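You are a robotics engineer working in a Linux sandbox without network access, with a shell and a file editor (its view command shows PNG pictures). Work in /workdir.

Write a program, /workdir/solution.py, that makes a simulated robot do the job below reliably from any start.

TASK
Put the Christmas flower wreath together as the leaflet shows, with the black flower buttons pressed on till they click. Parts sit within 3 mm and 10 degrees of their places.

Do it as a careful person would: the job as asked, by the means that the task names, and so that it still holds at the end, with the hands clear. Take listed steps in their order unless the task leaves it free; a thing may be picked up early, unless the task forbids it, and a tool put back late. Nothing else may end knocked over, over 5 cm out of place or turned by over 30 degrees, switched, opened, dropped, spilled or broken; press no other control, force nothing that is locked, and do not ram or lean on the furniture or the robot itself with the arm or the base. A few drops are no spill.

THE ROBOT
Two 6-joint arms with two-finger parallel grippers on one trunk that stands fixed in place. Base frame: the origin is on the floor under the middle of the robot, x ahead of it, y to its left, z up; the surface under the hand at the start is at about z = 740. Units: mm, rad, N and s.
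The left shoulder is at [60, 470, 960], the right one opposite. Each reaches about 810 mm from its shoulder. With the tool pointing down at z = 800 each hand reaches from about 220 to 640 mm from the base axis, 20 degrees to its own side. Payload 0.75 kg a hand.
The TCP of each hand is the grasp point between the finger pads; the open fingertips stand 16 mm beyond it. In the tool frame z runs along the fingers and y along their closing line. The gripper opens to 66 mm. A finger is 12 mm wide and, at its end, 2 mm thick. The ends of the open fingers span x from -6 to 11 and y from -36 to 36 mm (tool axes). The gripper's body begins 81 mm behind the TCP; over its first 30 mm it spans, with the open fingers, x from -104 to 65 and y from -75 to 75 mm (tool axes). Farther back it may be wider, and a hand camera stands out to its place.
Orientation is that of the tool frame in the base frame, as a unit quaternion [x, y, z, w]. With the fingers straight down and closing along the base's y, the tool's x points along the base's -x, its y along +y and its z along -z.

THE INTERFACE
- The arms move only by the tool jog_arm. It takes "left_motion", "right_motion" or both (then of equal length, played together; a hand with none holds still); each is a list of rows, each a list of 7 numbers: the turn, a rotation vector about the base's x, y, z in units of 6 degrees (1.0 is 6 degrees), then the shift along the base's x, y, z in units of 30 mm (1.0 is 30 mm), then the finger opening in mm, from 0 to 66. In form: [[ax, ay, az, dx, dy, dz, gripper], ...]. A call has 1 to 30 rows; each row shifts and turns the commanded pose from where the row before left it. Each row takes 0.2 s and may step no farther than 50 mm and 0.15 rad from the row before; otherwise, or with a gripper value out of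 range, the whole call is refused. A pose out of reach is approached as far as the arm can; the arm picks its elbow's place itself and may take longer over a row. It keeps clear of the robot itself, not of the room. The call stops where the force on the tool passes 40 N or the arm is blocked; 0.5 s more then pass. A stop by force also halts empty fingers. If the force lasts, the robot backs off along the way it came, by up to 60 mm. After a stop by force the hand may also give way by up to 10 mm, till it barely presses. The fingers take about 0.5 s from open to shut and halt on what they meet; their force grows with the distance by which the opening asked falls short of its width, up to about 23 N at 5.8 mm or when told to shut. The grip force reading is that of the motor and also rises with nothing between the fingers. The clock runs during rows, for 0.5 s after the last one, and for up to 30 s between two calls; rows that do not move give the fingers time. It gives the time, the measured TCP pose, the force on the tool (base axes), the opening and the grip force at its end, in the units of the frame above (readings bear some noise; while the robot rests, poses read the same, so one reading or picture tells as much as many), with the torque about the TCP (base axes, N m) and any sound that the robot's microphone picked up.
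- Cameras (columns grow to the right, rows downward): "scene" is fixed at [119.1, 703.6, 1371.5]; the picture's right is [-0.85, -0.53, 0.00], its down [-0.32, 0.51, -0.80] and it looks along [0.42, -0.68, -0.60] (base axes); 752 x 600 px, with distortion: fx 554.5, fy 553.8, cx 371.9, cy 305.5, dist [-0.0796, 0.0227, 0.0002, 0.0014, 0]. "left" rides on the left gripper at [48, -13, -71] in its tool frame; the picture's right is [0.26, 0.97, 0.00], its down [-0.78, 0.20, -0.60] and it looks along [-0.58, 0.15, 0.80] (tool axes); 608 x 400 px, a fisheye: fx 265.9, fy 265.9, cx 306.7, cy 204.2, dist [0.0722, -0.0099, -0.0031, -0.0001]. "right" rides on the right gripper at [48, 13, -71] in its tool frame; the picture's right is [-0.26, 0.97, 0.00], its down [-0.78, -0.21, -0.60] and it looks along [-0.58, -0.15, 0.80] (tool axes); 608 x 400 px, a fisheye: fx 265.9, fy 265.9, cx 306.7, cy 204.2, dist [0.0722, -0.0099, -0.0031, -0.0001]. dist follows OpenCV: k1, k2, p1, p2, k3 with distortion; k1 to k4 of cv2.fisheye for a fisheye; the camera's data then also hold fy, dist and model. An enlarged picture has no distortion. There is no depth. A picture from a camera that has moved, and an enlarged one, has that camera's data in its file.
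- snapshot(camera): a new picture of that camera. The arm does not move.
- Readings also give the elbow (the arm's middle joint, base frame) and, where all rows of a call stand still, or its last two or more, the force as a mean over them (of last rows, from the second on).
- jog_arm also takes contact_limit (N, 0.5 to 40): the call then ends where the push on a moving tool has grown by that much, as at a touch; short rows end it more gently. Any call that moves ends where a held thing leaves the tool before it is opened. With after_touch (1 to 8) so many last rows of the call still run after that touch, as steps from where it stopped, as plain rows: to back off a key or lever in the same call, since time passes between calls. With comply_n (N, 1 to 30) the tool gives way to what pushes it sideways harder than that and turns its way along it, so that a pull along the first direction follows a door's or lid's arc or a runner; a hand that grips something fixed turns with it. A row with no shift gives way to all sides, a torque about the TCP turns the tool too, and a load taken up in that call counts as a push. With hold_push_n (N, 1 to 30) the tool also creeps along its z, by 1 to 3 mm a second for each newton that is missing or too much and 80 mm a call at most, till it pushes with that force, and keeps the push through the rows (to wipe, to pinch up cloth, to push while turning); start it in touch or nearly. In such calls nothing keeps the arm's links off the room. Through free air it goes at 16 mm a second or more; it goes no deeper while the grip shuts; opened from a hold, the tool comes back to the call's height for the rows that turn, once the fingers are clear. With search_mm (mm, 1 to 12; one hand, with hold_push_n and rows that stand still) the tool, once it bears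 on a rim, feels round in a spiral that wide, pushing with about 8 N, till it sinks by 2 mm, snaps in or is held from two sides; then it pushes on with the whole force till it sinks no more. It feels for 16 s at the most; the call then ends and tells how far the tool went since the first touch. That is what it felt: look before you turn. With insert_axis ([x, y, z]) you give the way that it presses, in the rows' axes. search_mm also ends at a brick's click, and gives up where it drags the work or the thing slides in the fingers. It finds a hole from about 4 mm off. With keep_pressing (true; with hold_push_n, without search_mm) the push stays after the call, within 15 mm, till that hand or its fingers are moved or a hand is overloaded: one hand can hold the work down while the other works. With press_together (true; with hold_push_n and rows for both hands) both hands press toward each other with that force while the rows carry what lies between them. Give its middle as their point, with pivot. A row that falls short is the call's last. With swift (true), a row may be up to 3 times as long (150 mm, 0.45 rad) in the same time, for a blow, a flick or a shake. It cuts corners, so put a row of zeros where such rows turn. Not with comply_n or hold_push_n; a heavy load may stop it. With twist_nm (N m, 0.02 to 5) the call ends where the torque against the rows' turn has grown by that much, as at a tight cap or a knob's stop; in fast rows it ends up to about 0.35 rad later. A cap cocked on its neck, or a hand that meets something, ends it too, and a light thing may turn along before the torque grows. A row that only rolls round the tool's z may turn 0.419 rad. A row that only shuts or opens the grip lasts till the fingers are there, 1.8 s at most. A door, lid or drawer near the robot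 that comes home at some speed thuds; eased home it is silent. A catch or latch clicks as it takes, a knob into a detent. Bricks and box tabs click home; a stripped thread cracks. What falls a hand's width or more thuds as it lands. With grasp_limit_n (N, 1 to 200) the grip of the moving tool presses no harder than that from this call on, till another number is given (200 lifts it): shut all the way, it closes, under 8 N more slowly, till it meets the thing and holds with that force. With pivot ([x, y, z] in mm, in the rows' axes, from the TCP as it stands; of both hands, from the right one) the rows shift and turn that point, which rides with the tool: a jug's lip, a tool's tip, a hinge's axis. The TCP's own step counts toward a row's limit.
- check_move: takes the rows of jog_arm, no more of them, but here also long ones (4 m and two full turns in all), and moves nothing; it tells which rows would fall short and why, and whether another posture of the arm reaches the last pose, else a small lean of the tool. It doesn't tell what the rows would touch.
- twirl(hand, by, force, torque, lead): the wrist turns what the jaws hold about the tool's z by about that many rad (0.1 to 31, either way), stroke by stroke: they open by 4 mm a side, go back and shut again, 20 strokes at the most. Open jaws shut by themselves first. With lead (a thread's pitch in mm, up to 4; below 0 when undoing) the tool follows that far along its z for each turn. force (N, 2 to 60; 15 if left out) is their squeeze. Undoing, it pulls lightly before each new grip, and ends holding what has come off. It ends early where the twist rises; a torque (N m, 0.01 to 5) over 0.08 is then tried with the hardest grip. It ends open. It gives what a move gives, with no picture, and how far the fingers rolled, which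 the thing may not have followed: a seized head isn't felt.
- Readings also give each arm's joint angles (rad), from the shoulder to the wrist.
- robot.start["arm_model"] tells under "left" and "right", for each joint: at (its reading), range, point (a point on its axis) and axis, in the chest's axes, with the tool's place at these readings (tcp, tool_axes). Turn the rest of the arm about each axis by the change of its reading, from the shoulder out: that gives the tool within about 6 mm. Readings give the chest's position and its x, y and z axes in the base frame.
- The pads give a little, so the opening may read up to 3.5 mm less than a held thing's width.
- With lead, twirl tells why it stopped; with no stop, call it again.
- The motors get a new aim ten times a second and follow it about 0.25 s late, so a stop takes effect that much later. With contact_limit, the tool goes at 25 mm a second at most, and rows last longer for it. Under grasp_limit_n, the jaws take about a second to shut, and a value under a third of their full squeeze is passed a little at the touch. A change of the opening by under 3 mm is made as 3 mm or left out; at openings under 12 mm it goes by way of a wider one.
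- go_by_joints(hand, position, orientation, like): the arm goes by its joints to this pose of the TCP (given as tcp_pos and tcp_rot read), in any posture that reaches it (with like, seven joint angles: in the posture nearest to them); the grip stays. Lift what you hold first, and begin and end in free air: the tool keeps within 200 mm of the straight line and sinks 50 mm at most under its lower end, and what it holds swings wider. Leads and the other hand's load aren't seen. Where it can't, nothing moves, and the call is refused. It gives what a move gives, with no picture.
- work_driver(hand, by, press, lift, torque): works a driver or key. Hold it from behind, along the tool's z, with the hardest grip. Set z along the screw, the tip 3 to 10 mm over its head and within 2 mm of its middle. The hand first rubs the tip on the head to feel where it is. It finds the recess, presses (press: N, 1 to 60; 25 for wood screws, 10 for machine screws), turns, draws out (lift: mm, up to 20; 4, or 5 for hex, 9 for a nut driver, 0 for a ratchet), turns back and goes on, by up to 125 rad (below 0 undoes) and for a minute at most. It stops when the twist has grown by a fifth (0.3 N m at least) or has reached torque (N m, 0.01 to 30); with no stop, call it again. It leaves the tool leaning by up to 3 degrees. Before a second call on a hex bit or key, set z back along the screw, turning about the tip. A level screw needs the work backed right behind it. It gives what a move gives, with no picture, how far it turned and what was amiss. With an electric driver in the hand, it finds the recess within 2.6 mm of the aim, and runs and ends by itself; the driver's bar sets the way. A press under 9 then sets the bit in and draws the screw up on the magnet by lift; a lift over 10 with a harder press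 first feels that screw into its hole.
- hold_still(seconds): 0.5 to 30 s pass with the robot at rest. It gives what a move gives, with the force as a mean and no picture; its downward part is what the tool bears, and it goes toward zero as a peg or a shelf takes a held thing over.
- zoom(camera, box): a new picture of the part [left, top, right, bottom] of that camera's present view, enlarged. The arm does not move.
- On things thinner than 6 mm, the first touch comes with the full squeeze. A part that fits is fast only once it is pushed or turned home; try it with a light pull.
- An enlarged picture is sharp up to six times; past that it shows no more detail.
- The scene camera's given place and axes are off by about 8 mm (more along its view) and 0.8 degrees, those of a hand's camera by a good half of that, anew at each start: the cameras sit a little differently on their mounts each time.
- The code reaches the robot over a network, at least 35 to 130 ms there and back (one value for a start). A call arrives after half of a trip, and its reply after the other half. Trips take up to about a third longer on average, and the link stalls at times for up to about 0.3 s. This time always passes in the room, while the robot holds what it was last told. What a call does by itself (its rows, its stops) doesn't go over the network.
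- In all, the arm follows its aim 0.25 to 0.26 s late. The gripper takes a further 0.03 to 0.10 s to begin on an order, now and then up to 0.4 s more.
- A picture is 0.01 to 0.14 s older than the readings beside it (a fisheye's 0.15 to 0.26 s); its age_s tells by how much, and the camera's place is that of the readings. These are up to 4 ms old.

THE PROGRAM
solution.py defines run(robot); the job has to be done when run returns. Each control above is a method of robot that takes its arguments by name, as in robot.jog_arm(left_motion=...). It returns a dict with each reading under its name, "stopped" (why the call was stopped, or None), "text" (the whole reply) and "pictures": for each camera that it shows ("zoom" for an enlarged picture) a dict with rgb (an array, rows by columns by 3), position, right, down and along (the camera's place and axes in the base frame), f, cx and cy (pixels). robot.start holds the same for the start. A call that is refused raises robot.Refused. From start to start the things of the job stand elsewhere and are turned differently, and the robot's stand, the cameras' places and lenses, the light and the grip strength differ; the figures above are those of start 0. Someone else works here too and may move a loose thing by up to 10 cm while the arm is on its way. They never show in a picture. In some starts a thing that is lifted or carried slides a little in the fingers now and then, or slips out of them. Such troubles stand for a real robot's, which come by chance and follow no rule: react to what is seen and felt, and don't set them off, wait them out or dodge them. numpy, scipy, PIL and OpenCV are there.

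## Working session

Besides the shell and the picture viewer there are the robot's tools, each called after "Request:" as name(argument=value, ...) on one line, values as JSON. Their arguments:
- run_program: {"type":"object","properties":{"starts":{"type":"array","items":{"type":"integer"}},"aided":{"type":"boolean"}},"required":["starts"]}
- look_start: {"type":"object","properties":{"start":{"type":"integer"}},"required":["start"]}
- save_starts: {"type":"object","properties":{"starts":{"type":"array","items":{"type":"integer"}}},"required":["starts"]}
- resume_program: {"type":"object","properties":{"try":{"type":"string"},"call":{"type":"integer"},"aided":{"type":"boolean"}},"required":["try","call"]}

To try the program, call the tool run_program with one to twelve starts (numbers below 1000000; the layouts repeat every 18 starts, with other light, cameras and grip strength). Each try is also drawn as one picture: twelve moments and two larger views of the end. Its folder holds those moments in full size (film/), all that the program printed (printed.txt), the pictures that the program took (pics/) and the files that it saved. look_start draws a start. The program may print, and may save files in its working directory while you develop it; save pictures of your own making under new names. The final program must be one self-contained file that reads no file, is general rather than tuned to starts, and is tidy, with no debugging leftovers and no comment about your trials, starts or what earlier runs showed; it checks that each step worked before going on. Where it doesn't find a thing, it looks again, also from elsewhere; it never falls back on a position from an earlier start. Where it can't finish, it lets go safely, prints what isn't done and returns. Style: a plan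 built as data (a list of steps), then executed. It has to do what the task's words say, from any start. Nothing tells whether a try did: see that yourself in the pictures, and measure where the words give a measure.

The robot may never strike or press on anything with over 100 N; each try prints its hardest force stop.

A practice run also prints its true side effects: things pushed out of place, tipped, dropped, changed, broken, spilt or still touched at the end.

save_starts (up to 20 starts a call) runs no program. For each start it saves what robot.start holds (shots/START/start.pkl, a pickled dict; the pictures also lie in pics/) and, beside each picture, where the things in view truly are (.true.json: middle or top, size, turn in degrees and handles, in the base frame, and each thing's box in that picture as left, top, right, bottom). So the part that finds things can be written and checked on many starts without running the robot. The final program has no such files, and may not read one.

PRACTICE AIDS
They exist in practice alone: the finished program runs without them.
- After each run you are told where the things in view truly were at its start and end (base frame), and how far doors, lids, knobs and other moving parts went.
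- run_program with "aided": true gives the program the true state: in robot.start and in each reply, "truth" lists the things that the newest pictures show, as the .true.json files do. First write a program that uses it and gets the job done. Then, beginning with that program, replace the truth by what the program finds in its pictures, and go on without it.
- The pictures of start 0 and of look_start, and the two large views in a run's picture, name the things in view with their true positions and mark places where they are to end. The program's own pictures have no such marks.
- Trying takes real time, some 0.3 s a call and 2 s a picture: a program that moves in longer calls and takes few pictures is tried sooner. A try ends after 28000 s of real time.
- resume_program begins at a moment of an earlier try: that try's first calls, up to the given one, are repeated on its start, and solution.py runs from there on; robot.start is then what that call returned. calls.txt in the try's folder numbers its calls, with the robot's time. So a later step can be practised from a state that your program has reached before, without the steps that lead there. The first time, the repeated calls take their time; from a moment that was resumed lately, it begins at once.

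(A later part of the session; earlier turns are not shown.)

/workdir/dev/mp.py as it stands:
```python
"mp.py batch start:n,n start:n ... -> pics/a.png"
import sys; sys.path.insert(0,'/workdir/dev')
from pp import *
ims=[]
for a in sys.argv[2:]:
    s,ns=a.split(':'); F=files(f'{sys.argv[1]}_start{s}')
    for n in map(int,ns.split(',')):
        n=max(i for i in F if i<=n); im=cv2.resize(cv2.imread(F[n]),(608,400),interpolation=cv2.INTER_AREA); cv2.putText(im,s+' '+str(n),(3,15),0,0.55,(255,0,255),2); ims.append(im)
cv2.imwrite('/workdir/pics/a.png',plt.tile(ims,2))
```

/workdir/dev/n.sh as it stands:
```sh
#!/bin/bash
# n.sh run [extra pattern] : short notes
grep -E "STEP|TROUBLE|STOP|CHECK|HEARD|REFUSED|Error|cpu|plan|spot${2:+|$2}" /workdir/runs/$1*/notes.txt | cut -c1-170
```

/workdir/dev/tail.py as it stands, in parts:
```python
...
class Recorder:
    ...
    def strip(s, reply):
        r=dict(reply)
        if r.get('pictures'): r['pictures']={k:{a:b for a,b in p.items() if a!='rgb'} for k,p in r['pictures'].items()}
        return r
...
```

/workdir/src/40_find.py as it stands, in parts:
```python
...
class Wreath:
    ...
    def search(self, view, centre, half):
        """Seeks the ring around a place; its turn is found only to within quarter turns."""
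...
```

```bash
cd /workdir; for s in 306 307 309; do echo "=== $s"; dev/n.sh 039_start$s 'DROP' | grep -vE 'CHECK|HEARD' | tail -42; done
```

```text
=== 306
[572 842] plan -18.37 0 7 127 -12.49 left [-6.94 24.33  0.52]
[586 859] plan -25.89 1 7 68 inf None 0
[586 859] STEP button None [ 0.  97.5 16.   0.   0.  90. ] 527.09
[602 887] STOP (test) DROP button None 0.28 [534.99 302.43 800.49  -0.12  -0.12  55.61]
[608 896] TROUBLE the button is not in the hand
[625 920] STEP button None [ 0.  97.5 16.   0.   0.  90. ] 527.23
[688 1004] plan -11.87 0 7 470 -4.62 left [-21.79 -33.55   0.26]
[700 1023] plan -15.21 0 7 168 -7.61 right [18.03 15.84  1.31]
[727 1070] plan -18.69 1 7 0 inf None 0
[727 1070] STEP button None [97.5  0.  16.   0.   0.   0. ] 547.18
[750 1105] spot (420+520j) 80.40
[763 1128] STEP button None [97.5  0.  16.   0.   0.   0. ] 547.18
[795 1179] STEP collar None [-68.94  68.94   0.     0.     0.   135.  ] 459.24
[804 1194] STOP (test) DROP collar None 0.88 [ 404.25 -188.62  802.78    0.02   -0.3    13.11]
[809 1200] TROUBLE the collar is not in the hand
[823 1218] STEP collar None [-68.94  68.94   0.     0.     0.   135.  ] 459.27
[846 1248] STEP collar None [68.94 68.94  0.    0.    0.   45.  ] 518.96
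[887 1309] plan -33.25 0 7 1230 -28.41 right [ 15.79 -19.77  -1.57]
[903 1331] plan -38.46 1 7 93 -33.11 right [ 0.    0.   -1.05]
[917 1350] plan -40.25 2 7 0 inf None 0
[917 1350] STEP collar None [ -68.94  -68.94    0.      0.      0.   -135.  ] 495.14
[940 1380] STEP collar None [ 68.94 -68.94   0.     0.     0.   -45.  ] 528.24
[976 1428] plan -72.26 3 7 229 -68.66 right [ 12.74 -46.96  -0.26]
[987 1446] plan -75.57 4 7 0 inf None 0
[987 1446] STEP candle None [68.94 68.94  0.    0.    0.   45.  ] 608.59
[1006 1483] STOP (test) DROP candle None 0.70 [ 554.09 -162.64  853.93   13.16  -17.34   37.83]
[1011 1489] TROUBLE the candle is not in the hand
[1031 1512] STEP candle None [68.94 68.94  0.    0.    0.   45.  ] 609.37
[1059 1557] STEP candle None [-68.94  68.94   0.     0.     0.   135.  ] 602.09
[1082 1595] STEP candle None [ 68.94 -68.94   0.     0.     0.   -45.  ] 472.41
[1126 1662] STEP candle None [ -68.94  -68.94    0.      0.      0.   -135.  ] 469.37
[1126 1662] TROUBLE the candle is out of reach
[1199 1772] TROUBLE no loose candle is to be seen
[1280 1898] TROUBLE no loose candle is to be seen
[1355 2016] TROUBLE no loose candle is to be seen
[1430 2134] TROUBLE no loose candle is to be seen
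[1505 2253] TROUBLE no loose candle is to be seen
[1580 2371] TROUBLE no loose candle is to be seen
[1655 2489] TROUBLE no loose candle is to be seen
[1730 2607] TROUBLE no loose candle is to be seen
[1805 2725] TROUBLE no loose candle is to be seen
[1809 2733] cpu 145.06
=== 307
[162 235] plan -38.58 2 7 0 inf None 0
[162 235] STEP leaf pair None [ -97.5    0.     0.     0.     0.  -130. ] 517.74
[188 279] STEP leaf pair None [  0.   97.5   0.    0.    0.  140. ] 523.35
[197 295] STOP (test) DROP leaf pair None 0.94 [458.51 147.06 812.46  -0.06  -0.1  -42.88]
[202 300] TROUBLE the leaf pair is not in the hand
[222 327] STEP leaf pair None [  0.   97.5   0.    0.    0.  140. ] 526.04
[255 378] STEP flower teal [-97.5   0.    8.    0.    0.  180. ] 514.35
[288 436] STEP flower orange [ 0.  97.5  8.   0.   0.  90. ] 523.19
[330 497] plan -32.71 0 7 2334 -28.27 left [-67.63  23.38  -1.57]
[346 520] plan -38.33 1 7 347 -34.08 left [ 0.53 -7.98 -0.79]
[358 537] plan -40.02 2 7 0 inf None 0
[358 537] STEP flower yellow [ -0.  -97.5   8.    0.    0.  -90. ] 412.94
[388 587] STEP flower pink [97.5  0.   8.   0.   0.   0. ] 520.77
[421 640] STEP button None [ -0.  -97.5  16.    0.    0.  -90. ] 410.48
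[450 682] STEP button None [-97.5   0.   16.    0.    0.  180. ] 513.44
[458 696] TROUBLE the button is not between the fingers
[472 717] STEP button None [-97.5   0.   16.    0.    0.  180. ] 514.95
[500 751] STEP button None [97.5  0.  16.   0.   0.   0. ] 522.79
[565 845] plan -17.41 0 7 3120 -14.42 left [-7.38 16.3   1.83]
[583 869] plan -22.25 1 7 0 inf None 0
[583 869] STEP button None [ 0.  97.5 16.   0.   0.  90. ] 509.58
[598 894] STOP (test) DROP button None 0.36 [338.34 181.54 800.35  -0.14  -0.04   2.18]
[604 900] TROUBLE the button is not in the hand
[621 922] STEP button None [ 0.  97.5 16.   0.   0.  90. ] 512.12
[632 942] TROUBLE the button is not between the fingers
[649 967] STEP button None [ 0.  97.5 16.   0.   0.  90. ] 512.62
[660 987] TROUBLE the button is not between the fingers
[677 1012] STEP button None [ 0.  97.5 16.   0.   0.  90. ] 512.34
[690 1038] TROUBLE the button is not between the fingers
[707 1062] STEP button None [ 0.  97.5 16.   0.   0.  90. ] 512.31
[717 1080] TROUBLE the button is not between the fingers
[734 1105] STEP button None [ 0.  97.5 16.   0.   0.  90. ] 512.15
[744 1123] TROUBLE the button is not between the fingers
[761 1148] STEP button None [ 0.  97.5 16.   0.   0.  90. ] 512.33
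[775 1176] TROUBLE the button is not between the fingers
[792 1201] STEP button None [ 0.  97.5 16.   0.   0.  90. ] 511.82
[802 1218] TROUBLE the button is not between the fingers
[819 1243] STEP button None [ 0.  97.5 16.   0.   0.  90. ] 512.19
[829 1260] TROUBLE the button is not between the fingers
[846 1285] STEP button None [ 0.  97.5 16.   0.   0.  90. ] 512.36
[857 1305] TROUBLE the button is not between the fingers
[861 1314] cpu 104.83
=== 309
[44 64] STEP leaf pair None [ -97.5    0.     0.     0.     0.  -130. ] 538.97
[67 99] STEP leaf pair None [  0.   97.5   0.    0.    0.  140. ] 552.13
[78 121] STOP (test) DROP leaf pair None 0.84 [500.24 197.   808.7    0.09   0.24 -36.98]
[83 127] TROUBLE the leaf pair is not in the hand
[100 154] STEP leaf pair None [  0.   97.5   0.    0.    0.  140. ] 552.66
[140 212] plan inf 0 7 24 inf None 0
[140 212] TROUBLE the ring cannot be brought within reach
[169 253] plan inf 0 7 23 inf None 0
[169 253] TROUBLE the ring cannot be brought within reach
[198 293] plan inf 0 7 24 inf None 0
[198 293] TROUBLE the ring cannot be brought within reach
[227 334] plan inf 0 7 30 inf None 0
[227 334] TROUBLE the ring cannot be brought within reach
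[256 375] plan inf 0 7 32 inf None 0
[256 375] TROUBLE the ring cannot be brought within reach
[285 415] plan -30.66 0 7 1834 -26.87 left [-120.85    7.24   -1.83]
[303 441] plan -38.51 1 7 379 -34.40 left [-5.51 -9.88 -0.52]
[316 461] plan -40.02 2 7 0 inf None 0
[316 461] STEP leaf pair None [ -0.  -97.5   0.    0.    0.  -40. ] 411.79
[397 608] TROUBLE no loose leaf pair is to be seen
[472 747] TROUBLE no loose leaf pair is to be seen
[547 886] TROUBLE no loose leaf pair is to be seen
[622 1025] TROUBLE no loose leaf pair is to be seen
[647 1066] STEP leaf pair None [97.5  0.   0.   0.   0.  50. ] 529.62
[650 1072] TROUBLE the leaf pair is not where it was
[720 1203] TROUBLE no loose leaf pair is to be seen
[745 1244] STEP leaf pair None [97.5  0.   0.   0.   0.  50. ] 529.44
[748 1250] TROUBLE the leaf pair is not where it was
[783 1311] STEP leaf pair None [97.5  0.   0.   0.   0.  50. ] 528.22
[786 1317] TROUBLE the leaf pair is not where it was
[856 1448] TROUBLE no loose leaf pair is to be seen
[896 1518] STEP leaf pair None [97.5  0.   0.   0.   0.  50. ] 529.65
[899 1524] TROUBLE the leaf pair is not where it was
[903 1535] cpu 233.69
```

```bash
cd /workdir; for s in 310 311 312 313 315 321; do echo "=== $s"; dev/n.sh 039_start$s 'DROP' | grep -vE 'CHECK|HEARD' | tail -32; done
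```

```text
=== 310
[44 60] STEP leaf pair None [ -97.5    0.     0.     0.     0.  -130. ] 519.41
[53 75] STOP (test) DROP leaf pair None 0.48 [431.34 308.7  806.63  -0.1   -0.73  -6.67]
[58 81] TROUBLE the leaf pair is not in the hand
[72 101] STEP leaf pair None [ -97.5    0.     0.     0.     0.  -130. ] 520.30
[119 171] plan -44.56 0 7 2546 -43.75 left [-57.02 -59.43  -2.09]
[137 196] plan -54.94 2 7 23 -51.18 left [17.32 -4.46 -0.52]
[150 213] plan -56.79 3 7 0 inf None 0
[150 213] STEP leaf pair None [97.5  0.   0.   0.   0.  50. ] 416.00
[171 243] STEP leaf pair None [ -0.  -97.5   0.    0.    0.  -40. ] 503.91
[193 272] STEP leaf pair None [  0.   97.5   0.    0.    0.  140. ] 537.31
[193 272] TROUBLE the leaf pair is out of reach
[210 298] STEP leaf pair None [  0.   97.5   0.    0.    0.  140. ] 532.70
[210 298] TROUBLE the leaf pair is out of reach
[224 321] STEP leaf pair None [  0.   97.5   0.    0.    0.  140. ] 532.88
[224 321] TROUBLE the leaf pair is out of reach
[241 345] STEP leaf pair None [  0.   97.5   0.    0.    0.  140. ] 532.43
[241 345] TROUBLE the leaf pair is out of reach
[258 372] STEP leaf pair None [  0.   97.5   0.    0.    0.  140. ] 532.48
[258 372] TROUBLE the leaf pair is out of reach
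[275 399] STEP leaf pair None [  0.   97.5   0.    0.    0.  140. ] 532.15
[275 399] TROUBLE the leaf pair is out of reach
[292 426] STEP leaf pair None [  0.   97.5   0.    0.    0.  140. ] 532.62
[292 426] TROUBLE the leaf pair is out of reach
[309 454] STEP leaf pair None [  0.   97.5   0.    0.    0.  140. ] 532.58
[309 454] TROUBLE the leaf pair is out of reach
[326 481] STEP leaf pair None [  0.   97.5   0.    0.    0.  140. ] 532.51
[329 486] TROUBLE the leaf pair is out of reach
[346 512] STEP leaf pair None [  0.   97.5   0.    0.    0.  140. ] 531.99
[346 512] TROUBLE the leaf pair is out of reach
[350 519] cpu 56.96
=== 311
[475 761] STEP button None [ 0.  97.5 16.   0.   0.  90. ] 383.33
[478 765] TROUBLE the button is not where it was
[498 791] STEP button None [ 0.  97.5 16.   0.   0.  90. ] 387.27
[531 840] STEP button None [97.5  0.  16.   0.   0.   0. ] 397.74
[534 845] TROUBLE the button is not where it was
[548 866] STEP button None [97.5  0.  16.   0.   0.   0. ] 391.51
[551 872] TROUBLE the button is not where it was
[565 893] STEP button None [97.5  0.  16.   0.   0.   0. ] 391.73
[598 942] STEP button None [-97.5   0.   16.    0.    0.  180. ] 515.86
[601 947] TROUBLE the button is not where it was
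[615 968] STEP button None [-97.5   0.   16.    0.    0.  180. ] 521.76
[669 1058] STEP button None [ -0.  -97.5  16.    0.    0.  -90. ] 529.61
[672 1063] TROUBLE the button is not where it was
[686 1084] STEP button None [ -0.  -97.5  16.    0.    0.  -90. ] 526.28
[689 1090] TROUBLE the button is not where it was
[703 1110] STEP button None [ -0.  -97.5  16.    0.    0.  -90. ] 526.46
[706 1116] TROUBLE the button is not where it was
[720 1136] STEP button None [ -0.  -97.5  16.    0.    0.  -90. ] 526.25
[723 1142] TROUBLE the button is not where it was
[737 1162] STEP button None [ -0.  -97.5  16.    0.    0.  -90. ] 526.39
[740 1168] TROUBLE the button is not where it was
[754 1188] STEP button None [ -0.  -97.5  16.    0.    0.  -90. ] 526.51
[757 1194] TROUBLE the button is not where it was
[771 1214] STEP button None [ -0.  -97.5  16.    0.    0.  -90. ] 526.58
[774 1220] TROUBLE the button is not where it was
[788 1240] STEP button None [ -0.  -97.5  16.    0.    0.  -90. ] 526.27
[791 1246] TROUBLE the button is not where it was
[805 1268] STEP button None [ -0.  -97.5  16.    0.    0.  -90. ] 526.40
[808 1273] TROUBLE the button is not where it was
[822 1294] STEP button None [ -0.  -97.5  16.    0.    0.  -90. ] 526.68
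[825 1299] TROUBLE the button is not where it was
[829 1307] cpu 63.03
=== 312
[44 61] STEP leaf pair None [ -0.  -97.5   0.    0.    0.  -40. ] 480.66
[56 81] STOP (test) DROP leaf pair None 0.45 [403.81 351.91 804.01   0.    -0.67 -17.26]
[61 87] TROUBLE the leaf pair is not in the hand
[75 107] STEP leaf pair None [ -0.  -97.5   0.    0.    0.  -40. ] 480.12
[78 113] TROUBLE the leaf pair is out of reach
[92 134] STEP leaf pair None [ -0.  -97.5   0.    0.    0.  -40. ] 480.51
[114 165] STEP leaf pair None [97.5  0.   0.   0.   0.  50. ] 486.27
[154 225] plan -35.25 0 7 2219 -31.22 left [ 46.79 -26.28   2.09]
[172 248] plan -40.41 2 7 0 inf None 0
[172 248] STEP leaf pair None [ -97.5    0.     0.     0.     0.  -130. ] 402.14
[196 282] STEP leaf pair None [  0.   97.5   0.    0.    0.  140. ] 527.98
[202 293] TROUBLE the leaf pair is out of reach
[216 316] STEP leaf pair None [  0.   97.5   0.    0.    0.  140. ] 528.04
[216 316] TROUBLE the leaf pair is out of reach
[230 336] STEP leaf pair None [  0.   97.5   0.    0.    0.  140. ] 528.06
[230 336] TROUBLE the leaf pair is out of reach
[244 355] STEP leaf pair None [  0.   97.5   0.    0.    0.  140. ] 527.96
[244 355] TROUBLE the leaf pair is out of reach
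[258 375] STEP leaf pair None [  0.   97.5   0.    0.    0.  140. ] 527.95
[258 375] TROUBLE the leaf pair is out of reach
[272 395] STEP leaf pair None [  0.   97.5   0.    0.    0.  140. ] 527.70
[272 395] TROUBLE the leaf pair is out of reach
[286 414] STEP leaf pair None [  0.   97.5   0.    0.    0.  140. ] 527.94
[291 424] TROUBLE the hand was stopped on its way down
[305 447] STEP leaf pair None [  0.   97.5   0.    0.    0.  140. ] 527.89
[305 447] TROUBLE the leaf pair is out of reach
[319 466] STEP leaf pair None [  0.   97.5   0.    0.    0.  140. ] 528.51
[319 466] TROUBLE the leaf pair is out of reach
[333 486] STEP leaf pair None [  0.   97.5   0.    0.    0.  140. ] 528.14
[333 486] TROUBLE the leaf pair is out of reach
[337 494] cpu 52.67
=== 313
[44 62] STEP leaf pair None [ -97.5    0.     0.     0.     0.  -130. ] 499.85
[54 80] STOP (test) DROP leaf pair None 0.90 [458.96 185.66 811.54   0.12  -0.52 -26.96]
[59 84] TROUBLE the leaf pair is not in the hand
[73 105] STEP leaf pair None [ -97.5    0.     0.     0.     0.  -130. ] 499.47
[73 105] TROUBLE the leaf pair is out of reach
[87 126] STEP leaf pair None [ -97.5    0.     0.     0.     0.  -130. ] 499.88
[94 137] TROUBLE the seat is out of reach
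[104 150] spot (450+670j) 60.83
[129 192] STEP leaf pair None [ -97.5    0.     0.     0.     0.  -130. ] 500.69
[136 203] TROUBLE the seat is out of reach
[146 214] spot (450+670j) 56.57
[170 255] STEP leaf pair None [ -97.5    0.     0.     0.     0.  -130. ] 500.81
[177 266] TROUBLE the seat is out of reach
[187 278] spot (450+670j) 59.46
[211 319] STEP leaf pair None [ -97.5    0.     0.     0.     0.  -130. ] 499.89
[218 330] TROUBLE the seat is out of reach
[228 342] spot (450+670j) 59.40
[253 384] STEP leaf pair None [ -97.5    0.     0.     0.     0.  -130. ] 499.76
[260 395] TROUBLE the seat is out of reach
[270 406] spot (450+670j) 58.00
[294 448] STEP leaf pair None [ -97.5    0.     0.     0.     0.  -130. ] 500.05
[301 459] TROUBLE the seat is out of reach
[311 470] spot (450+670j) 58.00
[334 510] STEP leaf pair None [ -97.5    0.     0.     0.     0.  -130. ] 499.76
[341 521] TROUBLE the seat is out of reach
[351 532] spot (450+670j) 58.00
[375 573] STEP leaf pair None [ -97.5    0.     0.     0.     0.  -130. ] 499.94
[382 584] TROUBLE the seat is out of reach
[392 596] spot (450+670j) 58.00
[406 619] cpu 52.92
=== 315
[199 287] TROUBLE the leaf pair is not in the hand
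[216 312] STEP leaf pair None [ -0.  -97.5   0.    0.    0.  -40. ] 537.55
[221 324] TROUBLE the hand was stopped on its way down
[222 325] STOP jog_arm stopped in row 1 (left hand): the force on the tool passed its limit at 42 N (the readings are from after the stop); the commanded pose is now the 
[238 352] STEP leaf pair None [ -0.  -97.5   0.    0.    0.  -40. ] 540.46
[285 424] plan -30.92 0 7 866 -25.50 left [22.99 10.56  1.05]
[299 444] plan -35.28 0 7 174 -28.37 left [-0.    0.    1.83]
[315 465] plan -37.68 1 7 24 -32.26 left [0.   0.   0.79]
[328 487] plan -38.96 2 7 0 inf None 0
[328 487] STEP leaf pair None [  0.   97.5   0.    0.    0.  140. ] 510.36
[354 526] STEP leaf pair None [ -97.5    0.     0.     0.     0.  -130. ] 519.10
[359 538] TROUBLE the hand was stopped on its way down
[379 571] STEP leaf pair None [ -97.5    0.     0.     0.     0.  -130. ] 525.42
[384 583] TROUBLE the hand was stopped on its way down
[407 619] STEP leaf pair None [ -97.5    0.     0.     0.     0.  -130. ] 526.43
[418 646] TROUBLE the hand was stopped on its way down
[438 679] STEP leaf pair None [ -97.5    0.     0.     0.     0.  -130. ] 526.05
[455 717] TROUBLE the hand was stopped on its way down
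[475 750] STEP leaf pair None [ -97.5    0.     0.     0.     0.  -130. ] 526.49
[480 763] TROUBLE the hand was stopped on its way down
[500 794] STEP leaf pair None [ -97.5    0.     0.     0.     0.  -130. ] 525.84
[508 814] TROUBLE the hand was stopped on its way down
[528 848] STEP leaf pair None [ -97.5    0.     0.     0.     0.  -130. ] 526.27
[543 881] TROUBLE the hand was stopped on its way down
[544 882] STOP jog_arm stopped in row 2 (left hand): the force on the tool passed its limit at 46 N (the readings are from after the stop); the commanded pose is now the 
[563 912] STEP leaf pair None [ -97.5    0.     0.     0.     0.  -130. ] 526.44
[568 924] TROUBLE the hand was stopped on its way down
[588 955] STEP leaf pair None [ -97.5    0.     0.     0.     0.  -130. ] 525.58
[593 967] TROUBLE the hand was stopped on its way down
[613 998] STEP leaf pair None [ -97.5    0.     0.     0.     0.  -130. ] 526.48
[620 1016] TROUBLE the hand was stopped on its way down
[625 1027] cpu 98.03
=== 321
[930 1409] STOP (test) DROP candle None 0.85 [484.57  21.04 854.26  25.82 -16.94  57.4 ]
[935 1415] TROUBLE the candle is not in the hand
[967 1459] plan -38.27 2 7 0 inf None 0
[967 1459] STEP candle None [68.94 68.94  0.    0.    0.   45.  ] 674.07
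[1010 1525] plan -38.23 2 7 0 inf None 0
[1010 1525] STEP candle None [ -68.94  -68.94    0.      0.      0.   -135.  ] 606.02
[1052 1596] plan -19.94 1 7 0 inf None 0
[1052 1596] STEP candle None [ 68.94 -68.94   0.     0.     0.   -45.  ] 543.26
[1089 1651] plan -16.44 0 7 2192 -8.65 left [-3.35 22.38  1.05]
[1113 1693] plan -20.75 0 7 596 -12.67 left [0.   0.   0.79]
[1137 1737] plan -22.25 1 7 0 inf None 0
[1137 1737] STEP candle None [-68.94  68.94   0.     0.     0.   135.  ] 600.63
[1145 1752] TROUBLE the hand was stopped on its way down
[1171 1792] STEP candle None [-68.94  68.94   0.     0.     0.   135.  ] 599.84
[1176 1803] TROUBLE the hand was stopped on its way down
[1202 1842] STEP candle None [-68.94  68.94   0.     0.     0.   135.  ] 599.67
[1207 1853] TROUBLE the hand was stopped on its way down
[1233 1892] STEP candle None [-68.94  68.94   0.     0.     0.   135.  ] 599.59
[1238 1903] TROUBLE the hand was stopped on its way down
[1264 1943] STEP candle None [-68.94  68.94   0.     0.     0.   135.  ] 599.61
[1269 1954] TROUBLE the hand was stopped on its way down
[1295 1993] STEP candle None [-68.94  68.94   0.     0.     0.   135.  ] 599.63
[1300 2004] TROUBLE the hand was stopped on its way down
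[1326 2044] STEP candle None [-68.94  68.94   0.     0.     0.   135.  ] 599.71
[1331 2054] TROUBLE the hand was stopped on its way down
[1357 2095] STEP candle None [-68.94  68.94   0.     0.     0.   135.  ] 599.80
[1362 2106] TROUBLE the hand was stopped on its way down
[1388 2145] STEP candle None [-68.94  68.94   0.     0.     0.   135.  ] 599.77
[1393 2156] TROUBLE the hand was stopped on its way down
[1419 2196] STEP candle None [-68.94  68.94   0.     0.     0.   135.  ] 599.79
[1424 2208] TROUBLE the hand was stopped on its way down
[1428 2217] cpu 121.98
```

```bash
cd /workdir; grep -n DROP runs/039_start311/notes.txt; awk -F'[][ ]' '$2>=455 && $2<=552' runs/039_start311/notes.txt | grep -vE '\] (ring|land|sink|push|misfit)' | cut -c1-170 | head -90
```

```text
78:[83 130] STOP (test) DROP leaf pair None 0.54 [377.29 245.15 806.68  -0.14   0.   -74.22]
341:[313 515] STOP (test) DROP flower teal 0.15 [435.88 373.82 801.37  -0.26  -0.22 -28.51]
508:[449 729] STOP (test) DROP button None 0.78 [346.52 212.94 810.24  -0.13  -0.1  -48.67]
[455 734] slid? 0.06 0.17
[455 734] held [-0.2  -5.83 -6.04  1.1  -0.7  -0.54] 0.17 gap 0.00
[455 734] TROUBLE the button is not in the hand
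[463 746] found button None [477.17 281.91 737.66  -0.2   -0.16   0.52] 1.00
[463 746] found button None [356.55 228.08 747.25  -0.05  -0.04   0.77] 0.73
[466 750] found button None [587.41 530.   742.01   0.08  -0.03  -0.42] 1.00
[466 750] found button None [571.45 276.28 736.9   -0.11  -0.24  -0.31] 1.00
[466 750] found button None [478.38 276.29 736.71  -0.36   0.01   0.22] 1.00
[469 755] found button None [483.85 266.46 740.55  -0.    -0.     0.86] 1.00
[469 755] found button None [358.46 209.69 746.92   0.07  -0.     0.51] 0.71
[472 758] REVIEW
[472 758] CHECK flower [-0.38 -0.2   0.77 -0.14 -0.16  1.55] 0.87 189
[472 758] CHECK flower [ 0.08 -0.17  0.32 -0.09 -0.33 -0.3 ] 0.90 124
[472 758] CHECK flower [-0.12  0.15 -0.54 -0.05 -0.02 -0.08] 0.86 118
[472 758] CHECK flower [ 0.  0.  0.  0. -0.  0.] 0.00 0
[475 761] CHECK flower [-0.12  0.28  0.39 -0.11  0.49  0.06] 0.97 177
[475 761] STEP button None [ 0.  97.5 16.   0.   0.  90. ] 383.33
[475 761] pose cost 0.85 None
[478 765] TROUBLE the button is not where it was
[486 776] found button None [568.71 280.92 739.33  -0.13  -0.17  -0.76] 1.00
[486 776] found button None [356.08 227.13 745.1   -0.03   0.06   0.05] 0.70
[486 776] found button None [447.65 222.39 744.88  -0.04   0.05  -0.7 ] 0.96
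[489 780] found button None [587.21 528.65 742.08   0.08  -0.03  -0.28] 1.00
[489 780] found button None [571.5  275.46 736.08  -0.12  -0.25  -0.5 ] 1.00
[489 780] found button None [478.25 275.5  736.21  -0.32   0.05   0.11] 1.00
[492 785] found button None [483.8  268.06 740.39   0.01  -0.01   0.68] 1.00
[492 785] found button None [357.49 210.45 747.92   0.09   0.05  -0.49] 0.69
[495 788] REVIEW
[495 788] CHECK flower [-0.02 -0.25  0.02 -0.04 -0.23  1.75] 0.88 192
[495 788] CHECK flower [ 0.18 -0.23 -0.   -0.21 -0.37 -0.38] 0.90 124
[495 788] CHECK flower [-0.45  0.34  0.14  0.05 -0.11 -0.23] 0.92 26
[495 788] CHECK flower [-0.3   0.4   0.51  0.    0.19  0.28] 0.83 182
[498 791] CHECK flower [-0.52  0.36  0.28 -0.12  0.4   0.04] 0.97 189
[498 791] STEP button None [ 0.  97.5 16.   0.   0.  90. ] 387.27
[498 791] pose cost 0.07 None
[501 796] found button None [477.44 273.68 737.63   0.02   0.03  -0.25] 0.99
[502 796] ways [ 0.83  0.84  0.84  0.83  0.83  0.83  0.83  0.83  0.46  0.54  0.47  0.54  1.    1.    1.    1.    1.    1.    1.    1.    1.   -1.    1.   -1.  ]
[502 796] see [477.12 273.93 740.3    0.11  -0.88   1.2 ] 0.84 [0.07 0.06 0.28 0.01 0.01 0.08]
[502 796] pose cost 0.08 None
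[505 803] at grip [-0.43 -1.54 -0.56] [-0.59 -1.33  0.07] 0.81
[506 805] gap 14.80
[511 811] held [ 0.31  0.48 -4.49  0.43 -1.11 29.07] 0.77 gap 14.80
[515 816] held [ 0.32  0.5  -4.58  0.55 -1.05 28.9 ] 0.73 gap 14.80
[522 830] held [ 0.32  0.5  -4.59  0.54 -1.03 28.24] 0.62 gap 14.80
[526 833] held [-0.4   0.06 -3.79 -0.97  0.33 29.13] 0.75 gap 14.80
[528 836] HEARD snap
[531 840] STEP button None [97.5  0.  16.   0.   0.   0. ] 397.74
[531 840] pose cost 1.50 None
[534 845] TROUBLE the button is not where it was
[542 858] found button None [569.27 281.53 739.69  -0.1   -0.17   0.31] 1.00
[542 858] found button None [276.52 157.29 750.13   0.04   0.04  -0.09] 1.00
[542 858] found button None [356.83 228.24 745.86  -0.02   0.04   0.13] 0.66
[545 861] found button None [586.71 529.34 742.02   0.08  -0.03  -0.23] 1.00
[545 861] found button None [570.96 275.97 736.69  -0.07  -0.25   0.31] 1.00
[548 866] REVIEW
[548 866] CHECK flower [-0.12 -0.25  0.17 -0.2  -0.1   1.73] 0.88 192
[548 866] CHECK flower [-0.46  0.29 -0.03  0.01 -0.06  0.03] 0.91 32
[548 866] CHECK flower [-0.25  0.3   0.27  0.31  0.23  0.36] 0.82 178
[548 866] STEP button None [97.5  0.  16.   0.   0.   0. ] 391.51
[548 866] pose cost 0.13 None
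[551 872] TROUBLE the button is not where it was
```

```bash
cd /workdir; python3 dev/mp.py 039 311:478,534,672,689; ls runs/039_start311 | head -20; cat dev/pp.py
```

```text
calls.txt
film
film.png
floor155.png
log.pkl
notes.txt
pics
printed.txt
solution.py
"pictures of a run by my call numbers: pp.py run n n n ... (crop: env C=x0,y0,x1,y1)"
import sys; sys.path.insert(0,'/workdir/dev')
from rp import *
import plt
def files(d):
    r=Replay(d); k=0; F={}
    for i,(n,kw,rep) in enumerate(r.log):
        if not isinstance(rep,str) and rep.get('pictures'): F[i+1]=r.files[k]; k+=1
    return F
if __name__=='__main__':
    F=files(sys.argv[1]); ims=[]; c=[int(x) for x in os.environ.get('C','0,0,608,400').split(',')]; k=float(os.environ.get('K',1))
    for n in map(int,sys.argv[2:]):
        n=max(i for i in F if i<=n); im=cv2.imread(F[n]); im=im[c[1]:c[3],c[0]:c[2]] if im.shape[:2]==(400,608) else cv2.resize(im,(c[2]-c[0],c[3]-c[1]),interpolation=cv2.INTER_AREA)
        im=cv2.resize(im,None,fx=k,fy=k,interpolation=cv2.INTER_CUBIC); cv2.putText(im,str(n),(3,15),0,0.55,(255,0,255),2); ims.append(im)
    cv2.imwrite('/workdir/pics/a.png',plt.tile(ims,max(1,min(len(ims),int(1560//ims[0].shape[1])))))
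```

View /workdir/pics/a.png

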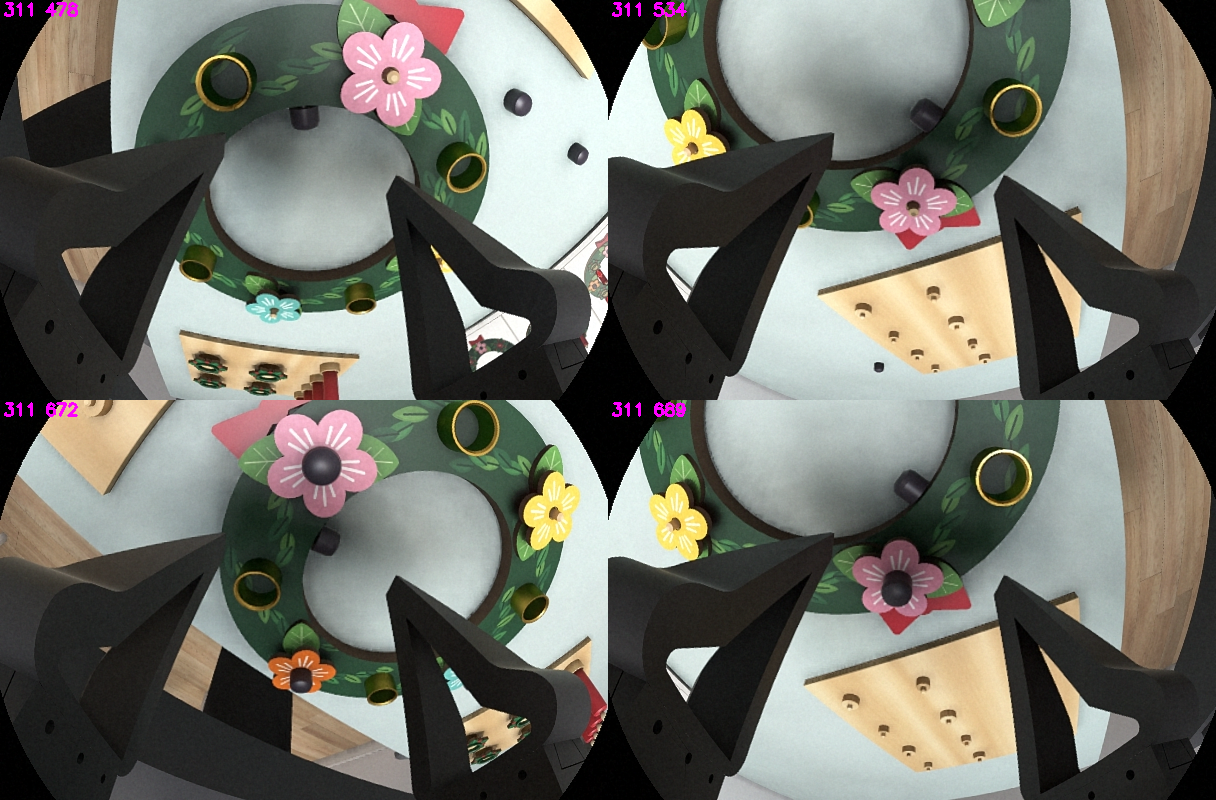

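```bash
cd /workdir; python3 dev/mp.py 039 307:630,631,632 309:650 310:329 312:78 313:70 315:382; awk -F'[][ ]' '$2>=621 && $2<=660' runs/039_start307/notes.txt | grep -vE '\] (ring|sink|push|misfit)' | cut -c1-170 | head -60
```

```text
[621 922] REVIEW
[621 922] CHECK flower [-0.48 -0.25  0.02  0.17  0.28 -0.25] 0.89 194
[621 922] STEP button None [ 0.  97.5 16.   0.   0.  90. ] 512.12
[621 922] pose cost 0.62 None
[624 925] found button None [384.32 196.09 736.3   -0.06  -0.06   0.06] 0.64
[625 925] ways [0.63 0.62 0.63 0.62 0.62 0.63 0.63 0.62 0.62 0.63 0.63 0.59 0.05 0.05 0.05 0.05 0.05 0.05 0.05 0.05 0.05 0.05 0.05 0.05]
[625 925] see [383.71 202.54 742.24  84.7   19.7  -76.51] 0.63 [0.11 0.12 0.45 0.01 0.02 0.01]
[625 925] pose cost 27.16 0.58
[628 935] found button None [379.13 202.35 735.37  -0.07   0.15  -0.27] 0.93
[629 935] ways [0.73 0.67 0.68 0.68 0.67 0.69 0.69 0.67 0.68 0.67 0.67 0.3  0.09 0.08 0.09 0.08 0.08 0.08 0.08 0.08 0.08 0.08 0.08 0.03]
[629 935] see [379.06 203.62 745.41  82.93  18.55 -77.13] 0.73 [0.15 0.38 0.38 0.01 0.02 0.01]
[629 935] pose cost 17.77 0.52
[630 940] land [-1.31 -1.07 -1.17 -2.8   6.7   0.04] [ 1.51  0.92  1.38  3.65 -5.2   1.48]
[631 942] land [ 0.14 -0.22 -0.2  -4.51  0.33  0.76] [ 0.99  0.49  0.91  2.53 -2.52  1.49]
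[632 942] slid? 0.29 0.20
[632 942] at grip [0.24 1.96 0.46] [-2.81 -0.9   1.03] 0.29
[632 942] TROUBLE the button is not between the fingers
[640 957] found button None [383.15 189.45 744.91  -0.06   0.1   -0.08] 0.74
[646 964] found button None [333.06 -28.09 758.93   0.05   0.03  -0.43] 1.00
[646 964] found button None [381.64 195.5  743.04   0.1    0.12   0.05] 0.95
[649 967] REVIEW
[649 967] CHECK flower [-0.49 -0.16  0.13 -0.15  0.16 -0.05] 0.88 191
[649 967] STEP button None [ 0.  97.5 16.   0.   0.  90. ] 512.62
[649 967] pose cost 0.62 None
[652 971] found button None [384.27 195.87 736.16  -0.06  -0.07   0.28] 0.69
[653 971] ways [0.63 0.62 0.63 0.63 0.64 0.63 0.62 0.63 0.62 0.63 0.62 0.64 0.05 0.05 0.05 0.05 0.05 0.05 0.05 0.05 0.05 0.05 0.05 0.05]
[653 971] see [383.17 202.52 742.23  84.71  19.49 -76.71] 0.64 [0.1  0.11 0.43 0.01 0.02 0.01]
[653 971] pose cost 33.69 0.58
[656 980] found button None [379.14 202.79 735.42  -0.06   0.13  -0.03] 0.89
[657 980] ways [0.71 0.66 0.66 0.67 0.68 0.69 0.68 0.68 0.66 0.65 0.64 0.28 0.09 0.08 0.08 0.08 0.08 0.08 0.08 0.08 0.08 0.08 0.08 0.03]
[657 980] see [379.17 203.65 745.75  82.86  18.71 -77.03] 0.71 [0.16 0.39 0.38 0.01 0.02 0.01]
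[657 980] pose cost 21.70 0.52
[658 985] land [ 0.81 -1.2   0.38  1.2  -1.02 -4.15] [ 1.04  0.41  0.83  0.72 -2.39  1.79]
[659 987] land [-0.39 -0.   -1.32 -0.72  0.29 -2.18] [ 1.37 -0.07  0.98  1.2  -2.8   0.13]
[660 987] slid? 0.28 0.20
[660 987] at grip [0.54 1.13 1.25] [-3.32 -0.81  0.72] 0.28
[660 987] TROUBLE the button is not between the fingers
```

View /workdir/pics/a.png

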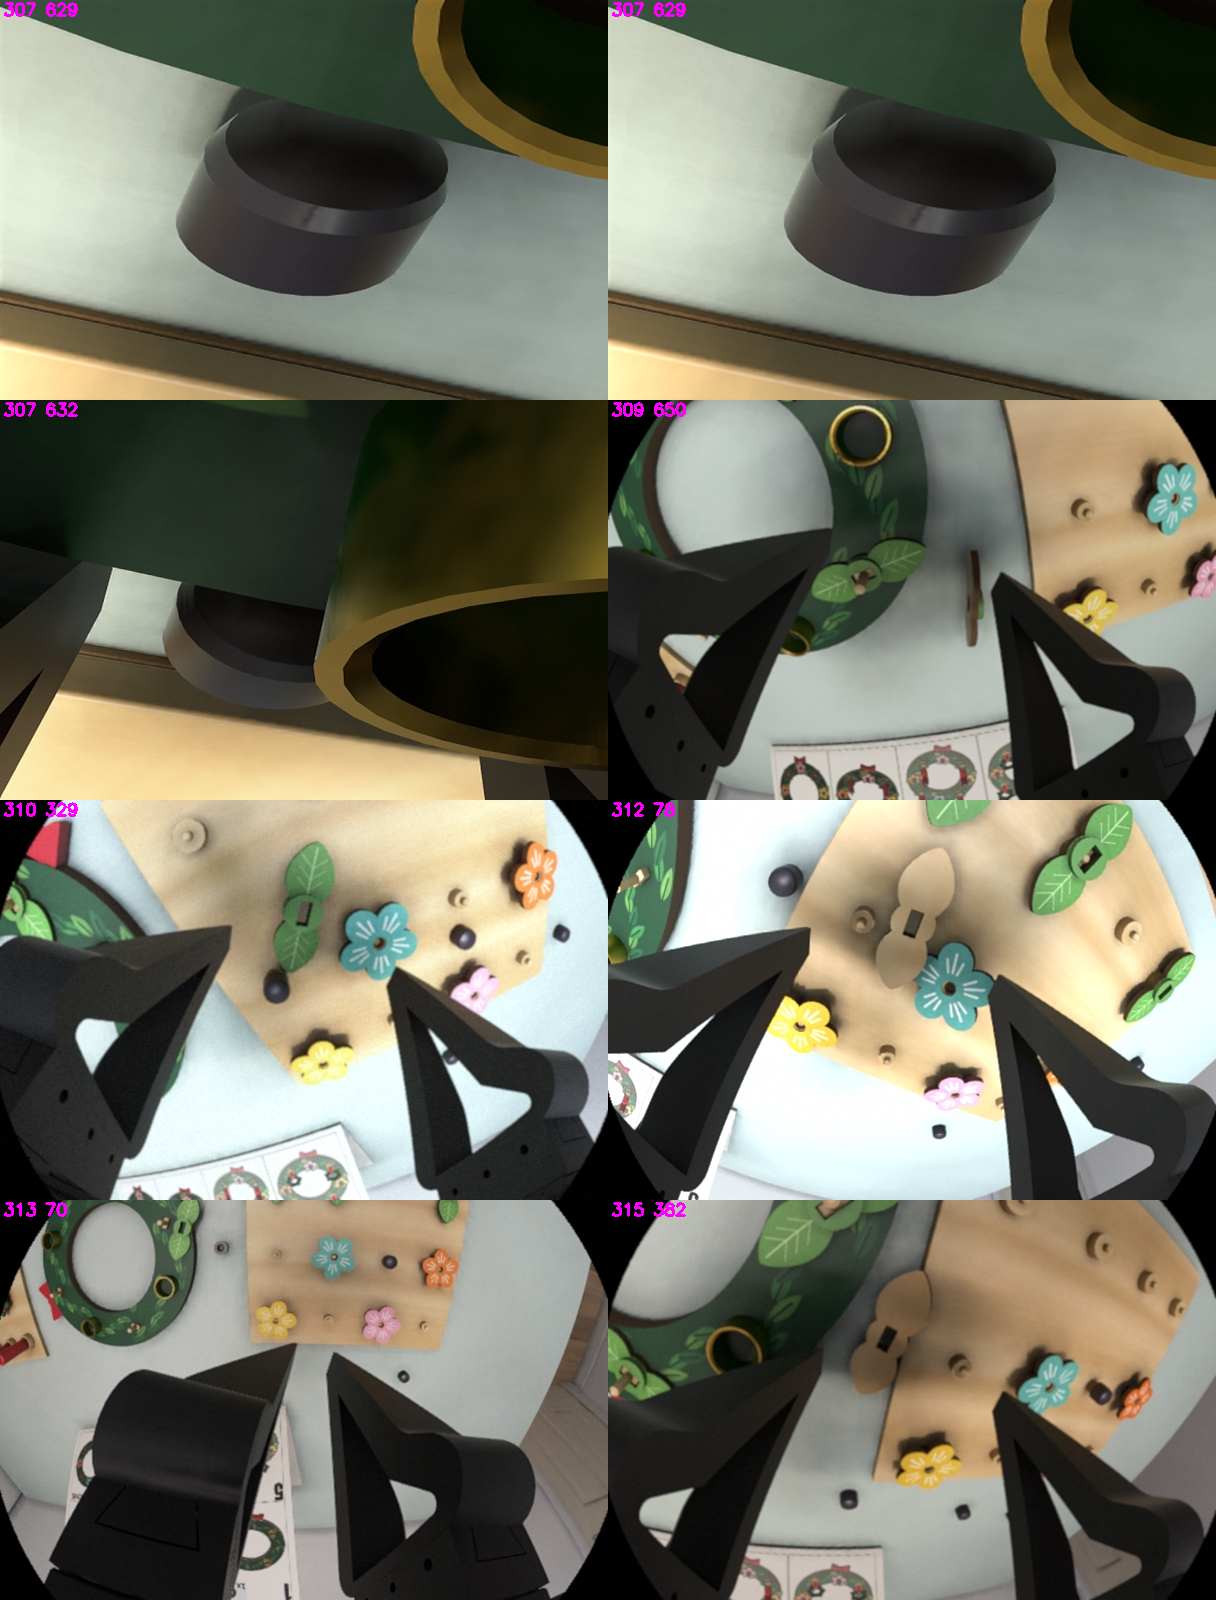

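```bash
cd /workdir; cat > dev/slides.py <<'EOF'
import glob,re,sys,numpy as np
for d in sorted(glob.glob('runs/0[23]*_start*')):
    if int(d[5:8])<int(sys.argv[1]) or d[5:8] in('039',): continue
    try: L=open(d+'/notes.txt').read().split('\n')
    except: continue
    kind=None; at=None; out=[]; last=None; tr=[]
    for l in L:
        if ' STEP ' in l: kind=l.split()[3]; last=None
        if 'TROUBLE' in l: tr.append(l.split('TROUBLE')[1].strip()[:38])
        m=re.search(r'\] held \[(.*?)\] (\S+) gap (\S+)',l)
        if m:
            v=np.array(m.group(1).split(),float)
            if last is not None:
                dv=v-last
                if np.linalg.norm(dv[:3])>2.5 or np.linalg.norm(dv[3:5])>5: out.append((l.split()[0][1:],kind,dv[:5].round(0).tolist()))
            last=v
    if 'DROP' in '\n'.join(L): continue
    print(d[5:],len(L),out[:3],tr[:4])
EOF
python3 dev/slides.py 30 | cut -c1-260
```

```text
030_start108 948 [] ['the ring cannot be brought within reac', 'the ring cannot be brought within reac', 'the ring cannot be brought within reac', 'the ring cannot be brought within reac']
030_start109 1002 [('864', 'collar', [0.0, 0.0, 2.0, -0.0, 13.0])] ['the button is not in the hand']
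030_start110 837 [] []
030_start111 898 [] ['the ring cannot be brought within reac', 'the ring cannot be brought within reac', 'the ring cannot be brought within reac', 'the ring cannot be brought within reac']
030_start112 1070 [] ['the ring cannot be brought within reac', 'the ring cannot be brought within reac', 'the ring cannot be brought within reac', 'the ring cannot be brought within reac']
030_start114 753 [] ['what looked like a button is none', 'what looked like a button is none', 'what looked like a button is none', 'the ring cannot be brought within reac']
030_start115 671 [] ['the button is not where it was', 'what looked like a button is none', 'what looked like a button is none', 'what looked like a button is none']
030_start116 967 [] ['the ring has been moved', 'the ring cannot be brought within reac', 'the ring cannot be brought within reac']
030_start117 1039 [('153', 'leaf', [-0.0, 0.0, 0.0, 0.0, 6.0])] ['the ring cannot be brought within reac', 'the ring cannot be brought within reac', 'the ring cannot be brought within reac', 'the ring cannot be brought within reac']
030_start118 1841 [] ['the flower does not go on', 'the flower does not go on', 'the flower does not go on', 'the flower does not go on']
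030_start120 791 [] ['the ring cannot be brought within reac', 'the ring cannot be brought within reac', 'the ring cannot be brought within reac', 'the button is not between the fingers']
030_start123 886 [] ['what looked like a button is none', 'what looked like a button is none', 'what looked like a button is none', 'what looked like a button is none']
031_start112 915 [] []
031_start120 868 [] ['the ring cannot be brought within reac', 'the button is not between the fingers', 'the button is not where it was']
032_start104 902 [] []
032_start108 900 [] []
032_start111 915 [] ['the ring cannot be brought within reac']
032_start115 1290 [] ['the leaf pair does not sit in its plac', 'the leaf pair does not go on', 'the leaf pair is not in the hand', 'the leaf pair is not in the hand']
032_start117 976 [] []
032_start120 1031 [] ['the ring has been moved']
032_start131 1006 [] []
032_start137 871 [('203', 'flower', [-1.0, -0.0, 1.0, -1.0, 6.0])] []
032_start139 974 [] []
032_start140 890 [] []
032_start142 1011 [] []
032_start143 856 [('751', 'candle', [3.0, -1.0, -1.0, -0.0, -2.0])] []
034_start0 89 [] ['there is no room to turn the leaf pair']
034_start4 88 [] []
034_start9 94 [] ['there is no room to turn the leaf pair']
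035_start0 122 [] []
036_start199 906 [('328', 'flower', [-1.0, -0.0, 1.0, -0.0, 6.0]), ('839', 'candle', [-0.0, -0.0, -3.0, -1.0, -1.0])] ['the button is not where it was', 'the button is not where it was']
036_start200 1073 [('716', 'collar', [-0.0, 0.0, 3.0, -0.0, 19.0])] ['the collar does not go on']
036_start201 837 [('258', 'flower', [-1.0, -0.0, 1.0, -3.0, 12.0]), ('277', 'flower', [-0.0, 0.0, 0.0, -1.0, 6.0])] []
036_start202 833 [('613', 'collar', [-0.0, -0.0, 2.0, 0.0, 17.0])] []
036_start204 1026 [('932', 'candle', [9.0, -3.0, -1.0, -3.0, -8.0]), ('944', 'candle', [-6.0, 0.0, 1.0, 0.0, 5.0])] ['the button is not where it was', 'the candle does not go on']
036_start205 1009 [] ['the button is not where it was']
036_start206 912 [] []
036_start208 907 [] []
036_start211 881 [] ['the candle does not sit in its place']
036_start212 973 [('926', 'candle', [9.0, -1.0, -2.0, -1.0, -7.0]), ('930', 'candle', [-7.0, 0.0, 1.0, 1.0, 6.0])] ['the button does not go on']
036_start213 974 [] ['the hand was stopped on its way down']
036_start215 878 [('837', 'candle', [3.0, 0.0, -3.0, 0.0, -1.0]), ('841', 'candle', [-3.0, 0.0, 2.0, 0.0, 2.0])] ['the hand was stopped on its way down']
037_start115 427 [] ['the leaf pair is not where it was', 'the fingers missed the leaf pair', 'the fingers missed the leaf pair', 'the fingers missed the leaf pair']
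038_start115 155 [] ['the leaf pair is not where it was']
```

```bash
cd /workdir; grep -B14 -A6 'not in the hand' runs/030_start109/notes.txt | grep -v '\] ring' | cut -c1-150; grep -l 'not in the hand' runs/*/notes.txt | grep -v 039
```

```text
[582 891] land [ 2.67 -1.08  1.11  2.45 -8.79  1.97] [ 0.92  0.91  1.41  0.74 -1.41 -1.86]
[583 893] land [ 0.86  0.55  0.1  -0.26 -3.83  1.91] [ 1.99  0.48  1.85  1.72 -4.92 -1.08]
[584 893] at grip [-0.15  1.05 -0.29] [-0.6   0.12 -0.1 ] 0.59
[585 895] gap 14.50
[586 897] pose cost 3.92 21
[590 901] held [ -0.64   0.4   -4.36   0.06  -0.32 134.9 ] 0.70 gap 14.50
[591 904] land [-2.27 -0.17 -1.43 -0.31  4.84  1.14] [ 2.33  0.7   1.89  1.61 -6.45 -0.31]
[592 907] land [-0.86 -0.37 -1.35 -0.27  0.32 -1.45] [ 1.43  0.63  1.32  1.49 -4.52  0.15]
[593 910] land [-0.74 -1.09  0.05 -0.21  0.42  3.02] [ 1.08  0.48  0.78  1.38 -4.39 -0.43]
[594 912] land [-0.59  0.38 -0.34 -1.2   2.09 -1.47] [ 0.79  0.05  0.8   1.3  -4.22  0.78]
[595 915] land [ 0.49 -0.06 -0.86  0.67 -1.44 -1.42] [ 0.55  0.2   0.66  0.82 -3.39  0.19]
[597 915] slid? 0.47 0.48
[597 915] held [ -0.81   0.4   -4.1    0.18   0.02 134.9 ] 0.47 gap 14.50
[597 915] TROUBLE the button is not in the hand
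[604 927] spot (370+570j) 79.65
[604 927] pose cost 0.78 21
[607 933] land [ 2.38  0.99  2.22  0.02  0.8  -0.45] [ 0.75  0.18  0.32  1.09 -3.96 -0.38]
[608 936] land [-0.16  1.24  0.92 -1.92  1.18  1.55] [ 1.7   0.58  1.2   1.09 -3.64 -0.56]
[609 938] sink 6.00 -0.30
[610 939] sink 7.80 -1.21
runs/018_start0/notes.txt
runs/028_start0/notes.txt
runs/029_start101/notes.txt
runs/030_start109/notes.txt
runs/032_start115/notes.txt
```

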